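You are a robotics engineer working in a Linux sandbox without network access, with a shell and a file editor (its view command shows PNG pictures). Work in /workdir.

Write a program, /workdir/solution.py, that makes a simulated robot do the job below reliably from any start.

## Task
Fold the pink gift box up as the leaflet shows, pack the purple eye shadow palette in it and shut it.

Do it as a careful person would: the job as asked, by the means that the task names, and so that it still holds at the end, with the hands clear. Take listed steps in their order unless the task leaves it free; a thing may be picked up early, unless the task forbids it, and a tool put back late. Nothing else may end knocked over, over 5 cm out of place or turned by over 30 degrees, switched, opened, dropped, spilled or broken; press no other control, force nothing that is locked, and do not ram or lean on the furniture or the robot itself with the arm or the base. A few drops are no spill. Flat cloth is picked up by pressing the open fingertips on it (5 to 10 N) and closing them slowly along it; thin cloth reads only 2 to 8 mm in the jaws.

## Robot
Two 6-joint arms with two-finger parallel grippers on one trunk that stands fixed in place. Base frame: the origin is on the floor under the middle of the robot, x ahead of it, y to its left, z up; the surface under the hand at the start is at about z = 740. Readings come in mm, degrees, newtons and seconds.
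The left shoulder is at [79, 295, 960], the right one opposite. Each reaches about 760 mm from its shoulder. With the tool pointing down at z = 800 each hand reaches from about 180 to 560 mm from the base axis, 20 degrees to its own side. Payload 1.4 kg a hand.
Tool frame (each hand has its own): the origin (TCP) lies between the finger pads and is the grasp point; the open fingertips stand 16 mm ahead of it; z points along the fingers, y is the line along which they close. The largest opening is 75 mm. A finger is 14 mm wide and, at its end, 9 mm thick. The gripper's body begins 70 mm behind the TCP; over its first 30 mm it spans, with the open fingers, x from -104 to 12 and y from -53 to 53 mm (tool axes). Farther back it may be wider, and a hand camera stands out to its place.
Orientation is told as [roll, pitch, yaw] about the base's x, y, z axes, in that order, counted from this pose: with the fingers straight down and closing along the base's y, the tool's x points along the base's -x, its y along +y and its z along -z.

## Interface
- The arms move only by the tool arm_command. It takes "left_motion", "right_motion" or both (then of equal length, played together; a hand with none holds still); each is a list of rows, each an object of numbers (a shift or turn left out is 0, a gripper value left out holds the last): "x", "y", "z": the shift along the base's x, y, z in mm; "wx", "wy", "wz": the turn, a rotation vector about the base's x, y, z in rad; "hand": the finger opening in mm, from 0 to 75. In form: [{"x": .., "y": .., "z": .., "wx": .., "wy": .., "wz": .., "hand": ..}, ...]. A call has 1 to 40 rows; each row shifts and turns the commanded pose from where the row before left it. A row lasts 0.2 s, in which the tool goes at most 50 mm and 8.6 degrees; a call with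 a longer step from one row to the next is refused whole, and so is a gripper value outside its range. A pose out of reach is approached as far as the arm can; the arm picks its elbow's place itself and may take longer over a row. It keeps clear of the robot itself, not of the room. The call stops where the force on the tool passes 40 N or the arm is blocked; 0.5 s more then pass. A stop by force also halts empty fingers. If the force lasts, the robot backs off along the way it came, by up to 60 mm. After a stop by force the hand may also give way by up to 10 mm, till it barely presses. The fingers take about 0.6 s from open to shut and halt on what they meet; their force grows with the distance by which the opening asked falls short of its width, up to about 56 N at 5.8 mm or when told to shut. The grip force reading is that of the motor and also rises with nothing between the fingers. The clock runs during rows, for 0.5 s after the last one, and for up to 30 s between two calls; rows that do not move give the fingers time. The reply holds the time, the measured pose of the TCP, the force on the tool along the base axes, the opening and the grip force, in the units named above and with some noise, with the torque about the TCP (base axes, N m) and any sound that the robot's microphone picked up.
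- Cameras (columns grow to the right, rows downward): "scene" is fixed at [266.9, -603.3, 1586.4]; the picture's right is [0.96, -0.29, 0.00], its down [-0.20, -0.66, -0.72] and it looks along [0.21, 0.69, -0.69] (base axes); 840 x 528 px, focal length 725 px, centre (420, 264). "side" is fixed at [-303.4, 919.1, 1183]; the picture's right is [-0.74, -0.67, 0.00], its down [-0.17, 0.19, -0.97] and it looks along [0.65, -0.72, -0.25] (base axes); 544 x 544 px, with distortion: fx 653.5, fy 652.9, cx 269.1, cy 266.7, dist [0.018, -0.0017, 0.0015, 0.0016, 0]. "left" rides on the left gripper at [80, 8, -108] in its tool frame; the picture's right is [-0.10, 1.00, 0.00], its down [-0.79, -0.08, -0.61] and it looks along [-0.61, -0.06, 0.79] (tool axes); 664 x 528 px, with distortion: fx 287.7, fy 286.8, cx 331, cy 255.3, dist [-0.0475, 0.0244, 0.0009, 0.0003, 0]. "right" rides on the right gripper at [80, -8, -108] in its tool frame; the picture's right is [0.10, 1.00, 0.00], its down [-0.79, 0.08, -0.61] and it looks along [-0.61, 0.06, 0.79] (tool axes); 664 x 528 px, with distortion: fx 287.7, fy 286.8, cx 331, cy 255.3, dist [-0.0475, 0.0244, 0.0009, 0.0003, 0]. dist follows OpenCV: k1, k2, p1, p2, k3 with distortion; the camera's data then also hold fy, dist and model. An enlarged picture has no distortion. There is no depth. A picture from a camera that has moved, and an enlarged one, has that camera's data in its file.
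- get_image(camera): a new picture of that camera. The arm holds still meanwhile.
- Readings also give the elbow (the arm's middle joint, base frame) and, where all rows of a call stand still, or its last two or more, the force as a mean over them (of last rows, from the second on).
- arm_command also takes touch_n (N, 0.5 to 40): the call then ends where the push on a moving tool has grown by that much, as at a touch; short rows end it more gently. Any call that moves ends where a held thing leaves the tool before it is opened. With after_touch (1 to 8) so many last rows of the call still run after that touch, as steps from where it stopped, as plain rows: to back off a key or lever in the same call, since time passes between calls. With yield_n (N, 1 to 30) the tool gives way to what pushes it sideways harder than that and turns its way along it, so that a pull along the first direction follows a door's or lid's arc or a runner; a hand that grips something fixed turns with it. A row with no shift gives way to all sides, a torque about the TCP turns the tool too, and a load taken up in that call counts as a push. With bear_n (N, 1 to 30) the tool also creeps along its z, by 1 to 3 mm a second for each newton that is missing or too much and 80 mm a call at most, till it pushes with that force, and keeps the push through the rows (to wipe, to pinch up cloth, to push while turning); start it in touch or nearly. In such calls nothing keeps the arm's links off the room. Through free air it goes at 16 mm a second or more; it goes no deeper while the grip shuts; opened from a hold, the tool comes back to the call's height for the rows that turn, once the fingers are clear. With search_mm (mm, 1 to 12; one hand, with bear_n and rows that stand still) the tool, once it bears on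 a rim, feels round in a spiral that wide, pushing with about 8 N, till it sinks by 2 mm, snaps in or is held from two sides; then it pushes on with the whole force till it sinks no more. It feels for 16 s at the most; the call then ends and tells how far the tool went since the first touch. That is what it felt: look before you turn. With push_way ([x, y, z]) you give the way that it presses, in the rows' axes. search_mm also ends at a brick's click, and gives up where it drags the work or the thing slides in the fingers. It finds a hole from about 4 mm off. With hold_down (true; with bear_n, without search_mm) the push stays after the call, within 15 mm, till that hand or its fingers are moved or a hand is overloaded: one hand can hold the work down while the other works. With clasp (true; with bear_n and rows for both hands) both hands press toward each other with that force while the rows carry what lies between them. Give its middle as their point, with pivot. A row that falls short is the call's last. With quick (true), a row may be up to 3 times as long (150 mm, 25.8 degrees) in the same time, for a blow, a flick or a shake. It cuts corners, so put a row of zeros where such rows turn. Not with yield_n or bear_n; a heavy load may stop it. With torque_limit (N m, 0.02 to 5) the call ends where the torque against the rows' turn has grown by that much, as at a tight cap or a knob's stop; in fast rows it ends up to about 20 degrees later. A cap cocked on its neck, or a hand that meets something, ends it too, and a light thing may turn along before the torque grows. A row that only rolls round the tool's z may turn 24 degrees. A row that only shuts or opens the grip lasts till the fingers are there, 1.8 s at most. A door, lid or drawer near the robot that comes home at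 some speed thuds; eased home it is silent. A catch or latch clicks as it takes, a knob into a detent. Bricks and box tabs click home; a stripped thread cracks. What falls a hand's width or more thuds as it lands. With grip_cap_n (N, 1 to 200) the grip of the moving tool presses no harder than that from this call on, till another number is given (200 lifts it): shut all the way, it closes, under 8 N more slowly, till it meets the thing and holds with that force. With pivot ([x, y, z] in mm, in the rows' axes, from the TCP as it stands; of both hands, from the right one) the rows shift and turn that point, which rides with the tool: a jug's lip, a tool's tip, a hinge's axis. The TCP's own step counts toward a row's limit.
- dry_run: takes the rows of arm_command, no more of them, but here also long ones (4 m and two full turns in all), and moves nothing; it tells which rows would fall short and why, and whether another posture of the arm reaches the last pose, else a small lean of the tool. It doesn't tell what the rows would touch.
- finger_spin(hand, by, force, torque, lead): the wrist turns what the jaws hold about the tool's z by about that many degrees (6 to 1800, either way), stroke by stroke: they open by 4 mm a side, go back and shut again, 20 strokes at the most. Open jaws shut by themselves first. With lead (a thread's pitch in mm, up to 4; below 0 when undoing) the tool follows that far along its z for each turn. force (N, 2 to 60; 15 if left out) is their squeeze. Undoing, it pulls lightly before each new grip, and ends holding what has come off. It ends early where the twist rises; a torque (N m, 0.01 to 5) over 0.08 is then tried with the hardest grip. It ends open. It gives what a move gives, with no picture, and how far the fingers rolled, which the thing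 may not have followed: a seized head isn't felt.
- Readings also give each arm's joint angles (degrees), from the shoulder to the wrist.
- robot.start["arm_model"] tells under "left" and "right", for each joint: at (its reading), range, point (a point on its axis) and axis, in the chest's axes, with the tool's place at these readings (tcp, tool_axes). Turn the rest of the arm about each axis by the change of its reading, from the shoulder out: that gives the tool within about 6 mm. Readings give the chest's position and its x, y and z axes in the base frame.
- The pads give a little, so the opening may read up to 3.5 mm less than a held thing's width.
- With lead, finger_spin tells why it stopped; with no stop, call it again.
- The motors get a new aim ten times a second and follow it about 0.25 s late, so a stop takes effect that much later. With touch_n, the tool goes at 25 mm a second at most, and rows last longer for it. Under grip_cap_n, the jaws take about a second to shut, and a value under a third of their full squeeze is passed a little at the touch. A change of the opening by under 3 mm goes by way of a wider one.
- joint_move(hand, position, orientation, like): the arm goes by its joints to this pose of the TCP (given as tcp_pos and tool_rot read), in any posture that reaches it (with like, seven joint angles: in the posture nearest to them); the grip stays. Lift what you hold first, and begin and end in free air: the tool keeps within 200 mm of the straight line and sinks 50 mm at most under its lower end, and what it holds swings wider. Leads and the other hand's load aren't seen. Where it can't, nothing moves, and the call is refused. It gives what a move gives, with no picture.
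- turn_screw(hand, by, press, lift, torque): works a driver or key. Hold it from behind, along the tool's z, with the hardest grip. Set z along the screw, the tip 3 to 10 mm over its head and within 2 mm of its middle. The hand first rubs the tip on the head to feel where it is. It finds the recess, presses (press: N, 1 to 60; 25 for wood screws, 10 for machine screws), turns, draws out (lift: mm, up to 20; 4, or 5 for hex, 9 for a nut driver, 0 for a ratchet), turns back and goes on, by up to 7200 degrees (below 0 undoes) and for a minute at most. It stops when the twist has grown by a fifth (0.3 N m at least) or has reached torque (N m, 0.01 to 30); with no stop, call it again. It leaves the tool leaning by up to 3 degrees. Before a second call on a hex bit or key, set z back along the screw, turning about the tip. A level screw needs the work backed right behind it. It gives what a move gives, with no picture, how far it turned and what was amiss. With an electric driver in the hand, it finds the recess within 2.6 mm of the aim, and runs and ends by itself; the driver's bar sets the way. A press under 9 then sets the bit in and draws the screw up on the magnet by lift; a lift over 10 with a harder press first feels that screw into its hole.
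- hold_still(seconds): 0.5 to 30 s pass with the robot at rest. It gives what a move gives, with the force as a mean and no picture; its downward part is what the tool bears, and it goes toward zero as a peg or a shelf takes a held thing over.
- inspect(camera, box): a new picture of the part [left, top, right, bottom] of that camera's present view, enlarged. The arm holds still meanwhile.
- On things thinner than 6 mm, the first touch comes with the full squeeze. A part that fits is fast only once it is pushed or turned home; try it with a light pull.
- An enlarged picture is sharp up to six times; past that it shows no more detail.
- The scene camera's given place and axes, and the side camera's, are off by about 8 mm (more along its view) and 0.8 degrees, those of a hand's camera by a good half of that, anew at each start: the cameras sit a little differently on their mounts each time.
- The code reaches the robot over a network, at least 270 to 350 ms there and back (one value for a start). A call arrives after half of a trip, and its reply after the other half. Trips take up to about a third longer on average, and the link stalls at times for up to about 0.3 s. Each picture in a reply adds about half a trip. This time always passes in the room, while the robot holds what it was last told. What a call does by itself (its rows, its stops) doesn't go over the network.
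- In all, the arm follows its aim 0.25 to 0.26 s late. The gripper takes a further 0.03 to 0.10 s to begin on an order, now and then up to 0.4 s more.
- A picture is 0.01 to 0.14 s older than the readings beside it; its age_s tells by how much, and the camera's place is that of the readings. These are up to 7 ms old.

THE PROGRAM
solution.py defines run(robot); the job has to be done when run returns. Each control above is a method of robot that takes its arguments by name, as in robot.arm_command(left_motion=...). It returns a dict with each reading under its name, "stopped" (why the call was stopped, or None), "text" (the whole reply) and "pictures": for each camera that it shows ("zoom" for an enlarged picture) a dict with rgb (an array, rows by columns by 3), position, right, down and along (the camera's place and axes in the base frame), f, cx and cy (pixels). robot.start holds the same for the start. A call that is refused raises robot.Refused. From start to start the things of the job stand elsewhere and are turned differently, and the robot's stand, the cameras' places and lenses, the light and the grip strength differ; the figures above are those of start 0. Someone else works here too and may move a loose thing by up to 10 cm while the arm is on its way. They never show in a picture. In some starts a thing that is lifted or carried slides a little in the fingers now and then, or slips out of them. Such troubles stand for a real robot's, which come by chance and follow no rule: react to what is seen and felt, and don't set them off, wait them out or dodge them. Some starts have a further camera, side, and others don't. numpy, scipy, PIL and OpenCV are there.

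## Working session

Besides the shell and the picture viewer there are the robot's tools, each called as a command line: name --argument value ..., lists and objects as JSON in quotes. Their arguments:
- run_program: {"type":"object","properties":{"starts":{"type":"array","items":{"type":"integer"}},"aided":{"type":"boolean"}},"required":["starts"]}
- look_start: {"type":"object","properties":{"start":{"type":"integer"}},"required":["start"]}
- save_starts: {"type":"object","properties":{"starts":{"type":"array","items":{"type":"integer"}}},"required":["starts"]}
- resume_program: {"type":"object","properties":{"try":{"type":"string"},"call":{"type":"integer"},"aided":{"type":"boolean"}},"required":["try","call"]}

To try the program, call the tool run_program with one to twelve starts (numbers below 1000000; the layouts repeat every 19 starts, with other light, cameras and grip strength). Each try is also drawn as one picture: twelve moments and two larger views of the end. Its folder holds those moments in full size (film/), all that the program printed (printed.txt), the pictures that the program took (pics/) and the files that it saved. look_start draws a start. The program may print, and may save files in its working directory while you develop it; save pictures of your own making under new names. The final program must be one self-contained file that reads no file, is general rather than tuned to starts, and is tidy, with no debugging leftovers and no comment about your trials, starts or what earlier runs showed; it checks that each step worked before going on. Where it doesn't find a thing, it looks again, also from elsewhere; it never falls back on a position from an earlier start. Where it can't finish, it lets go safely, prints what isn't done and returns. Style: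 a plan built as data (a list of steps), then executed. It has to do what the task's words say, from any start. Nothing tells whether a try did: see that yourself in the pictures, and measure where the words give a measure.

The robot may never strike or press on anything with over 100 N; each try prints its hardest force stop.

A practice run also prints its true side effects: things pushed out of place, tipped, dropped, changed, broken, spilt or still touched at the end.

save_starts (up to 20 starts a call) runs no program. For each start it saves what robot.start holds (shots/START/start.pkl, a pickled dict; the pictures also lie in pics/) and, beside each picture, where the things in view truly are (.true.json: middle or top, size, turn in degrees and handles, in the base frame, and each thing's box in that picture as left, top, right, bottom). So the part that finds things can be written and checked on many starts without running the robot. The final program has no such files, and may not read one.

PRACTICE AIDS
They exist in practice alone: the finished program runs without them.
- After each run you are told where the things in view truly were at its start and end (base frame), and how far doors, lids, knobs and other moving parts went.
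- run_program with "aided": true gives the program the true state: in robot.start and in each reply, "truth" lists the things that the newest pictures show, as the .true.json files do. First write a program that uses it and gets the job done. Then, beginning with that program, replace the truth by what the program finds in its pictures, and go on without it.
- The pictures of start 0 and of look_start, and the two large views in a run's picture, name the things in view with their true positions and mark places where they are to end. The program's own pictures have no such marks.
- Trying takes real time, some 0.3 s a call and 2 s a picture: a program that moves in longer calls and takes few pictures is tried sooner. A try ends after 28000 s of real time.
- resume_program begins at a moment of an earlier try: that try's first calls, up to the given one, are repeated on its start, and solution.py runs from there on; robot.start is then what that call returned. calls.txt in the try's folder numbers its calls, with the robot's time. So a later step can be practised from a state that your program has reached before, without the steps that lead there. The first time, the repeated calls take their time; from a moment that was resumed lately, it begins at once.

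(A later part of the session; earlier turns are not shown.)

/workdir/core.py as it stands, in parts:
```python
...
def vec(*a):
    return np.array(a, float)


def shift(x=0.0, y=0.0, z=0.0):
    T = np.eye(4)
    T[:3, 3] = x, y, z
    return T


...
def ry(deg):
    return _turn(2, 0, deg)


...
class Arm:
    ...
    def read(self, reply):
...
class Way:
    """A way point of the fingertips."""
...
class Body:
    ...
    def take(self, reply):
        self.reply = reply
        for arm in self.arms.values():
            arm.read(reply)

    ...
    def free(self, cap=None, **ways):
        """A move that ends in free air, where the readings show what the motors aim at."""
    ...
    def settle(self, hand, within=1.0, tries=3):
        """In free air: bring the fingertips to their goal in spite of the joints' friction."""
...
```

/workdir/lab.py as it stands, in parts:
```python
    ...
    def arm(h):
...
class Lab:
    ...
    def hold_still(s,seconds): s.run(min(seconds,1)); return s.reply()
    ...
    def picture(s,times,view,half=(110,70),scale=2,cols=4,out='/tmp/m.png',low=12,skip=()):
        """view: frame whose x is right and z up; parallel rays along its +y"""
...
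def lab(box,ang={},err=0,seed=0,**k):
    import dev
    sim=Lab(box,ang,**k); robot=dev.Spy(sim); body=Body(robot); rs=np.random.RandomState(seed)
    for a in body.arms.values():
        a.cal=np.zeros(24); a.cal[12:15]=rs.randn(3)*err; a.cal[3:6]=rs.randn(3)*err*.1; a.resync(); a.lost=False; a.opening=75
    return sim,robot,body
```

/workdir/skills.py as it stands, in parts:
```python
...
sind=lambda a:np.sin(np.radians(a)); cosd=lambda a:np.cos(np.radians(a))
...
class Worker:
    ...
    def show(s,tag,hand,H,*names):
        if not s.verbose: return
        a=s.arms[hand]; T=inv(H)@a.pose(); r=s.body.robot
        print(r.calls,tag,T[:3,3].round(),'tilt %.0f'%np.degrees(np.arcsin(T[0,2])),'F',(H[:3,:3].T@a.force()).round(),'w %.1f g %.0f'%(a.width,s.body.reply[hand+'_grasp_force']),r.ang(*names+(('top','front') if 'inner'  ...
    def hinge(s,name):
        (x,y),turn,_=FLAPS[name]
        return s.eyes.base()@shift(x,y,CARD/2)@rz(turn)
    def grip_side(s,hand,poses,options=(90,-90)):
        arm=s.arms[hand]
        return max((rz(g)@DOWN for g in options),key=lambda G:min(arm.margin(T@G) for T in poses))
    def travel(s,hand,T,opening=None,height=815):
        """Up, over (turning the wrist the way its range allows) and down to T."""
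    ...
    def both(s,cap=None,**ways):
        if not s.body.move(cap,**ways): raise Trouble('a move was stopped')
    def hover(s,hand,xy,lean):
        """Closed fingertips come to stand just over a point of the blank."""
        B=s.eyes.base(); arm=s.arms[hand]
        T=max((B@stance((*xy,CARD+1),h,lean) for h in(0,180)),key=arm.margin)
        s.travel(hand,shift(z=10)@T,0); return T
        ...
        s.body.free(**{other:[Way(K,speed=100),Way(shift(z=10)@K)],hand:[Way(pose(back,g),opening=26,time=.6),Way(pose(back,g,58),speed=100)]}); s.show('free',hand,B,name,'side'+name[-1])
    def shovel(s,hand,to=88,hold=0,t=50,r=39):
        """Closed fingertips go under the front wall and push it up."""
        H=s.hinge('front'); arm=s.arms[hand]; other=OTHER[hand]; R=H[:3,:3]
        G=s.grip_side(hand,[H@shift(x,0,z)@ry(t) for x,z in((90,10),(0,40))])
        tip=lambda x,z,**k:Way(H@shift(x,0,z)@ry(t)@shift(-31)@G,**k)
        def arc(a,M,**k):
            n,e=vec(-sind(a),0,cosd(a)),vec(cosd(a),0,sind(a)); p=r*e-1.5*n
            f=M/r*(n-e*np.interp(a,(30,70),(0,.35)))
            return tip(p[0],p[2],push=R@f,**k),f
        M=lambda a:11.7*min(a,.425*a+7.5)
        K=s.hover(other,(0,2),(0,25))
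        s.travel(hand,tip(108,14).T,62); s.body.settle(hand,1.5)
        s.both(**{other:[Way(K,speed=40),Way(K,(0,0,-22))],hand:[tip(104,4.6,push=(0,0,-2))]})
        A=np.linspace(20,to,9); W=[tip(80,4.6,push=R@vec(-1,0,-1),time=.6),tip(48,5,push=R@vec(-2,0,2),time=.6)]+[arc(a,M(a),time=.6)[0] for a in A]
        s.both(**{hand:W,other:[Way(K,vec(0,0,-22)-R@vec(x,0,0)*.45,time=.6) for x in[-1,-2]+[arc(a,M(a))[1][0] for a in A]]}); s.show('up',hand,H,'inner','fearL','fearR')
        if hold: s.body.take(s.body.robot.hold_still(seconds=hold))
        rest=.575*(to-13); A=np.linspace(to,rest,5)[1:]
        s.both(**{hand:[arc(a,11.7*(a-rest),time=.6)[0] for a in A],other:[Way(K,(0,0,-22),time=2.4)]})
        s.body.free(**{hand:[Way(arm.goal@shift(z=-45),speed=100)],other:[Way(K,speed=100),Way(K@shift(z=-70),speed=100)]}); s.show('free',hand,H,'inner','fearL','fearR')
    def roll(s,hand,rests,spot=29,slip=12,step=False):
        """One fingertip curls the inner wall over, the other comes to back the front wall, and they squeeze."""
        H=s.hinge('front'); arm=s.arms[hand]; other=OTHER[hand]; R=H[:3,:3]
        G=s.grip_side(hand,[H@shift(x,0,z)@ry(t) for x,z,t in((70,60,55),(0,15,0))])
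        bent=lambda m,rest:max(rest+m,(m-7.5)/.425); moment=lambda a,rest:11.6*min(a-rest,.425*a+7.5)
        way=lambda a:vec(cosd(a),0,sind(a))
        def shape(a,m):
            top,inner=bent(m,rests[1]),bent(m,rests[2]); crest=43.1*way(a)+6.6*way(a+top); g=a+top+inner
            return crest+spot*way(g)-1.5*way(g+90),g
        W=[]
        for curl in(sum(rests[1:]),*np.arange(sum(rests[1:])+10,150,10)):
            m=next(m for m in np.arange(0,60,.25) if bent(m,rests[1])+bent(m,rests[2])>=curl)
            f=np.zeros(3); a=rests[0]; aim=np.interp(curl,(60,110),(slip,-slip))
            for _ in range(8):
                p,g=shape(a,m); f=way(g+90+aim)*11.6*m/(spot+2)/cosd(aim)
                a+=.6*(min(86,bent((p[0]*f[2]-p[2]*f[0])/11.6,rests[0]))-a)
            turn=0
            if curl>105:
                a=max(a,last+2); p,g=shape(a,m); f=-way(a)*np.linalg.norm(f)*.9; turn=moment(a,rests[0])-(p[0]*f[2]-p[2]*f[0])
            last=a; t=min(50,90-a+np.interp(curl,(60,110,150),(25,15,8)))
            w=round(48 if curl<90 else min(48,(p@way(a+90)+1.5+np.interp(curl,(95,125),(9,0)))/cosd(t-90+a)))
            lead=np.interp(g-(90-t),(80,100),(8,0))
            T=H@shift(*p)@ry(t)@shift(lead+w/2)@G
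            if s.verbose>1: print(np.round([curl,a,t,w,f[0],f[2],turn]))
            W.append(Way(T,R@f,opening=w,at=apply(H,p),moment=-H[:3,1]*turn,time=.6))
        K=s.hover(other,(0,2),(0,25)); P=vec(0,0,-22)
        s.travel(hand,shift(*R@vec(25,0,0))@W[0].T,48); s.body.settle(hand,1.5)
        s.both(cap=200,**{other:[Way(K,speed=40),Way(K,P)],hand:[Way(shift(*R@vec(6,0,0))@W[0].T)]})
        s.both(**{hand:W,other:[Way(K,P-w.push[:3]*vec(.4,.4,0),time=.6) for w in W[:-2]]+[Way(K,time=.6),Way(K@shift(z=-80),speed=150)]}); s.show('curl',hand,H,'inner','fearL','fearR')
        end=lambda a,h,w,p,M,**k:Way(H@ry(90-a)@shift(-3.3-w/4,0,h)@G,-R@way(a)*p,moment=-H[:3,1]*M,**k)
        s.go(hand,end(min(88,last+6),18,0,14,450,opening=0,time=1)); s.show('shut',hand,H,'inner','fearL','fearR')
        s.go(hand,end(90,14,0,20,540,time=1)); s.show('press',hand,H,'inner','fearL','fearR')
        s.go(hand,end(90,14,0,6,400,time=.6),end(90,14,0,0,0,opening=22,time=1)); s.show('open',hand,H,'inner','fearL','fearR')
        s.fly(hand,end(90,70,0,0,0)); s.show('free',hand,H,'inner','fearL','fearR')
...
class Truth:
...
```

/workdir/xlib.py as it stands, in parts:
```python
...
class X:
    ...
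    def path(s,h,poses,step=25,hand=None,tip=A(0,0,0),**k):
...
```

resume_program --try "026_start7" --call 150 --aided true

```text
start 7: the program ran to its end; ended at 444 s after 5 calls; force stops 0; side effects: none; picture: runs/027_start7/film.png
truly, at the start (base frame, mm): pink gift box middle [373.0, 186.0, 741.0], turned -96.0 degrees; purple eye shadow palette middle [352.0, -36.0, 749.0], turned 166.0 degrees; pink gift box inside top [374.0, 186.0, 743.0], turned -96.0 degrees; pink gift box right front ear middle [283.0, 97.0, 741.0], turned to -0.0 degrees (shut 90.0, open 0.0); pink gift box right side middle [363.0, 88.0, 741.0], turned to -0.0 degrees (shut 90.0, open 0.0); pink gift box left front ear middle [303.0, 292.0, 741.0], turned to -0.0 degrees (shut 90.0, open 0.0); pink gift box front wall middle [295.0, 194.0, 741.0], turned to -0.0 degrees (shut 90.0, open 0.0); pink gift box wall top middle [270.0, 197.0, 741.0], turned to -0.0 degrees (shut 90.0, open 0.0); pink gift box left side middle [383.0, 284.0, 741.0], turned to -0.0 degrees (shut 90.0, open 0.0); pink gift box inner wall middle [246.0, 199.0, 741.0], turned to 0.0 degrees (shut 90.0, open 0.0); pink gift box right back ear middle [440.0, 81.0, 741.0], turned to 0.0 degrees (shut 90.0, open 0.0); pink gift box left back ear middle [460.0, 275.0, 741.0], turned to 0.0 degrees (shut 90.0, open 0.0); pink gift box back wall middle [451.0, 178.0, 741.0], turned to -0.0 degrees (shut 90.0, open 0.0); pink gift box right lid wing middle [517.0, 83.0, 741.0], turned to 0.0 degrees (shut 90.0, open 0.0); pink gift box left lid wing middle [535.0, 257.0, 741.0], turned to 0.0 degrees (shut 90.0, open 0.0); folded lilac t-shirt middle [369.0, -284.0, 769.0], turned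 -89.0 degrees
truly, at the end (base frame, mm): pink gift box middle [379.0, 105.0, 742.0], turned -30.0 degrees; purple eye shadow palette middle [504.0, -79.0, 749.0], turned 122.0 degrees; pink gift box inside top [380.0, 106.0, 743.0], turned -30.0 degrees; pink gift box inner wall middle [316.0, -5.0, 748.0], turned to 17.5 degrees (shut 90.0, open 0.0); pink gift box back wall middle [418.0, 173.0, 742.0], turned to 0.1 degrees (shut 90.0, open 0.0); pink gift box left back ear middle [361.0, 185.0, 765.0], turned to 73.7 degrees (shut 90.0, open 0.0); pink gift box wall top middle [327.0, 16.0, 742.0], turned to -0.9 degrees (shut 90.0, open 0.0); pink gift box left side middle [311.0, 144.0, 763.0], turned to 84.5 degrees (shut 90.0, open 0.0); pink gift box right back ear middle [461.0, 127.0, 769.0], turned to 74.2 degrees (shut 90.0, open 0.0); pink gift box left front ear middle [305.0, 80.0, 766.0], turned to 78.4 degrees (shut 90.0, open 0.0); pink gift box right side middle [451.0, 64.0, 762.0], turned to 73.4 degrees (shut 90.0, open 0.0); pink gift box front wall middle [340.0, 37.0, 742.0], turned to -0.3 degrees (shut 90.0, open 0.0); pink gift box right front ear middle [399.0, 25.0, 770.0], turned to 77.2 degrees (shut 90.0, open 0.0); pink gift box lid middle [455.0, 236.0, 742.0], turned to -0.0 degrees (shut 90.0, open 0.0); pink gift box left lid wing middle [380.0, 282.0, 742.0], turned to 0.1 degrees (shut 90.0, open 0.0); pink gift box right lid wing middle [532.0, 194.0, 742.0], turned to 0.2 degrees (shut 90.0, open 0.0)
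truly, parts that move: pink gift box right front ear turns from 90 (shut) to 0 (open) degrees: -0 at the start, -1 to 131.2 on the way, 77.2 at the end; pink gift box right side turns from 90 (shut) to 0 (open) degrees: -0 at the start, -0 to 89.4 on the way, 73.4 at the end; pink gift box left front ear turns from 90 (shut) to 0 (open) degrees: -0 at the start, -0.9 to 132.9 on the way, 78.4 at the end; pink gift box front wall turns from 90 (shut) to 0 (open) degrees: -0 at the start, -0.4 to 0.9 on the way, -0.3 at the end; pink gift box wall top turns from 90 (shut) to 0 (open) degrees: -0 at the start, -0.9 to 6.8 on the way, -0.9 at the end; pink gift box left side turns from 90 (shut) to 0 (open) degrees: -0 at the start, -0 to 88.8 on the way, 84.5 at the end; pink gift box inner wall turns from 90 (shut) to 0 (open) degrees: 0 at the start, 0 to 45.1 on the way, 17.5 at the end; pink gift box right back ear turns from 90 (shut) to 0 (open) degrees: 0 at the start, 0 to 74.2 on the way, 74.2 at the end
inner=16.0? top=-0.9? [379. 105. -30.]
   NOTE 154 ["right hand out of reach, approached as far as the arm can: row 1 (row 1: the arm would meet the robot's body; short by 4.0 mm and 0.0 degrees)"]
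   NOTE 155 ["right hand out of reach, approached as far as the arm can: row 1 (row 1: the arm would meet the robot's body; short by 12.0 mm and 1.0 degrees)"]
TROUBLE a move was stopped
```

```bash
cd /workdir
python3 - <<'E'
s=open('/workdir/skills.py').read()
a=s.index("    def shovel("); b=s.index("    def roll(")
new='''    def shovel(s,hand,curl,to=68,hold=0,t=50):
        """One fingertip goes under the lifted inner wall and raises the whole front."""
        H=s.hinge('front'); arm=s.arms[hand]; other=OTHER[hand]; R=H[:3,:3]; way=lambda a:vec(cosd(a),0,sind(a))
        G=s.grip_side(hand,[H@shift(x,0,z)@ry(t) for x,z in((100,10),(0,70))])
        tip=lambda x,z,**k:Way(H@shift(x,0,z)@ry(t)@shift(-27)@G,**k)
        def arc(a,m,**k):
            g=a+curl+.4*m; p=49.7*way(a+.03*m)+20*way(g)-1.5*way(g+90)
            return tip(p[0],max(p[2],5),push=R@way(g+80)*11.6*m/np.interp(g,(35,50),(85,68)),**k)
        K=s.hover(other,(0,2),(0,25)); P=vec(0,0,-20)
        s.travel(hand,tip(106,14).T,54); s.body.settle(hand,1.5)
        s.both(**{other:[Way(K,speed=40),Way(K,P)],hand:[tip(103,4.6,push=(0,0,-2))]})
        W=[tip(76,4.6,push=R@vec(-1,0,-1),time=.8)]+[arc(a,min(a,.425*a+7.5),time=.6) for a in np.linspace(8,to,7)]
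        s.both(**{hand:W,other:[Way(K,P-w.push[:3]*vec(.4,.4,0),time=w.time) for w in W]}); s.show('up',hand,H,'inner','fearL','fearR')
        if hold: s.body.take(s.body.robot.hold_still(seconds=hold))
        rest=.575*(to-13)
        s.both(**{hand:[arc(a,a-rest,time=.6) for a in np.linspace(to,rest,4)[1:]],other:[Way(K,P,time=1.8)]})
        s.body.free(**{hand:[Way(shift(*R@vec(45,0,8))@arm.goal,speed=100)],other:[Way(K,speed=100),Way(shift(z=10)@K)]}); s.show('free',hand,H,'inner','fearL','fearR')
'''
s=s[:a]+new+s[b:]
s=s.replace("w=round(48 if curl<90 else","w=round(np.interp(curl-sum(rests[1:]),(0,30),(24,48)) if curl<90 else")
s=s.replace("s.travel(hand,shift(*R@vec(25,0,0))@W[0].T,48)","s.travel(hand,shift(*R@vec(25,0,0))@W[0].T,24)")
open('/workdir/skills.py','w').write(s)
E
cat > /tmp/t3.py <<'E'
import sys; sys.path.insert(0,'/workdir')
from lab import *; from dev import *; from skills import *
ST={'sideR':73,'sideL':84,'fearL':76,'fearR':76,'bearL':76,'bearR':76,'top':0,'inner':12}
sim,robot,body=lab((375,110,-12),ST,err=1.5); w=Worker(body,Truth(robot)); H=w.hinge('front')
w.shovel('right',12); t1=robot.clock
w.roll('right',[max(0,robot.T[n]['now']) for n in('front','top','inner')])
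E
python3 /tmp/t3.py | cut -c1-170
```

```text
5 up [ 1. -1. 87.] tilt -50 F [-7.  0.  0.] w 54.2 g 2 inner=23.6 fearL=83.1 fearR=78.6 top=17.9 front=61.3 [375. 110. -12.]
7 free [85.  2. 68.] tilt -50 F [ 1. -0.  0.] w 54.0 g 0 inner=12.0 fearL=76.0 fearR=76.0 top=2.9 front=27.7 [375. 110. -12.]
15 curl [-10.   1.  39.] tilt -38 F [ -8.   0. -17.] w 28.1 g 8 inner=48.9 fearL=86.9 fearR=86.8 top=57.7 front=72.7 [378. 120. -11.]
16 shut [-13.   2.  37.] tilt -24 F [ -4.   0. -19.] w 19.5 g 55 inner=79.0 fearL=88.9 fearR=88.9 top=50.2 front=79.9 [379. 121. -11.]
   NOTE 17 ['right lag 100']
17 press [-14.   2.  34.] tilt -3 F [  1.  -0. -27.] w 10.8 g 55 inner=108.9 fearL=89.5 fearR=89.5 top=60.5 front=89.4 [379. 121. -11.]
   NOTE 18 ['right lag 95', 'click']
18 open [ 1. -2.  9.] tilt 1 F [-0.  0.  1.] w 22.0 g 0 inner=89.9 fearL=89.6 fearR=89.6 top=89.9 front=89.9 [375. 104. -12.]
19 free [-4.  1. 71.] tilt -0 F [ 0. -0.  1.] w 22.0 g 0 inner=89.9 fearL=89.6 fearR=89.6 top=89.9 front=89.9 [375. 105. -12.]
```

```bash
cd /workdir && python3 - <<'E'
s=open('/workdir/skills.py').read()
s=s.replace("def shovel(s,hand,curl,to=68","def shovel(s,hand,curl,to=90")
s=s.replace("g=a+curl+.4*m; p=49.7*way(a+.03*m)+20*way(g)-1.5*way(g+90)","g=a+curl+.6*m; p=43.1*way(a)+6.6*way(a+.3*m)+18*way(g)-1.5*way(g+90)")
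s=s.replace("push=R@way(g+80)*11.6*m/np.interp(g,(35,50),(85,68)),**k)","push=R@way(a+90+.4*(g-a))*11.6*m/np.interp(g,(35,50,130),(85,67,63)),**k)")
s=s.replace("np.linspace(8,to,7)","np.linspace(8,to,9)")
s=s.replace("a=max(a,last+2); p,g","a=max(a,last+2,np.interp(curl,(105,150),(74,86))); p,g")
s=s.replace("aim=np.interp(curl,(60,110),(slip,-slip))","aim=np.interp(curl,(60,100),(slip,-slip-5))")
open('/workdir/skills.py','w').write(s)
E
cat >> /tmp/t3.py <<'E'
t=[f[0] for f in sim.frames if any('rB' in k or 'rA' in k for k in f[3])]
sim.picture(list(np.linspace(t[0],t1-3,4))+list(np.linspace(t1+8,t[-1],8)),H,half=(90,60),scale=2,low=8,skip=('motor','cam','wrist','fore','side'))
E
python3 /tmp/t3.py | cut -c1-170
```

```text
5 up [-28.  -1.  86.] tilt -50 F [-10.   0.  -3.] w 54.1 g 1 inner=23.3 fearL=88.3 fearR=87.4 top=23.1 front=83.9 [375. 110. -12.]
7 free [74.  2. 78.] tilt -50 F [ 1. -0.  0.] w 54.0 g 0 inner=12.0 fearL=79.1 fearR=76.0 top=6.6 front=40.5 [375. 110. -12.]
13 curl [-10.  -0.  30.] tilt -11 F [ -1.  -0. -19.] w 26.5 g 11 inner=63.2 fearL=89.1 fearR=89.1 top=67.6 front=85.6 [375. 111. -12.]
   NOTE 14 ['click']
14 shut [-2.  0. 24.] tilt -2 F [  1.  -0. -16.] w 9.4 g 56 inner=90.1 fearL=89.6 fearR=89.6 top=90.0 front=89.9 [375. 109. -12.]
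15 press [-2.  0. 23.] tilt 0 F [  1.  -0. -24.] w 9.3 g 56 inner=90.1 fearL=89.6 fearR=89.6 top=90.1 front=90.0 [375. 109. -12.]
16 open [ 1. -2.  9.] tilt 1 F [-0.  0.  1.] w 22.0 g 0 inner=89.9 fearL=89.6 fearR=89.6 top=89.9 front=89.9 [374. 104. -12.]
17 free [-4.  1. 71.] tilt -0 F [ 0. -0.  1.] w 22.0 g 0 inner=89.9 fearL=89.6 fearR=89.6 top=89.9 front=89.9 [375. 105. -12.]
```

View /tmp/m.png

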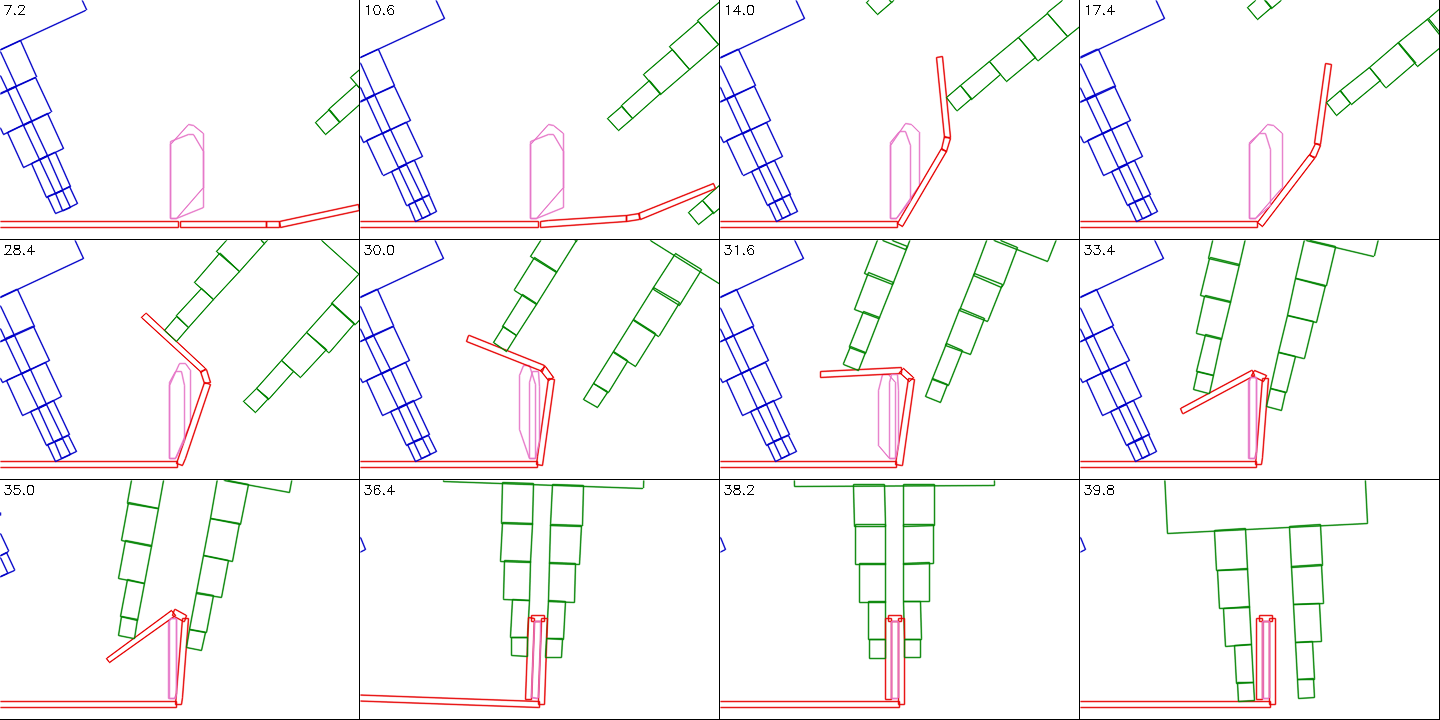

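```bash
cd /workdir && cat solution.py && cat resume.txt
```

```text
import sys; sys.path.insert(0,'/workdir')
from dev import *
@session
def run(robot,body,eyes):
  tr=Truth(robot,eyes.off,-3.5); w=Worker(body,tr)
  park=lambda h:w.travel(h,PARK[h])
  eyes.view('scene'); print(robot.ang('inner','top'),robot.box())
  w.shovel('right',hold=10); eyes.view('scene'); eyes.view('right')
  w.roll('right',[max(0,robot.T[n]['now']) for n in('front','top','inner')])
  eyes.view('right'); park('right'); park('left'); eyes.view('scene'); print(robot.calls,robot.ang('front','top','inner','sideL','sideR'))
026_start7 150
```

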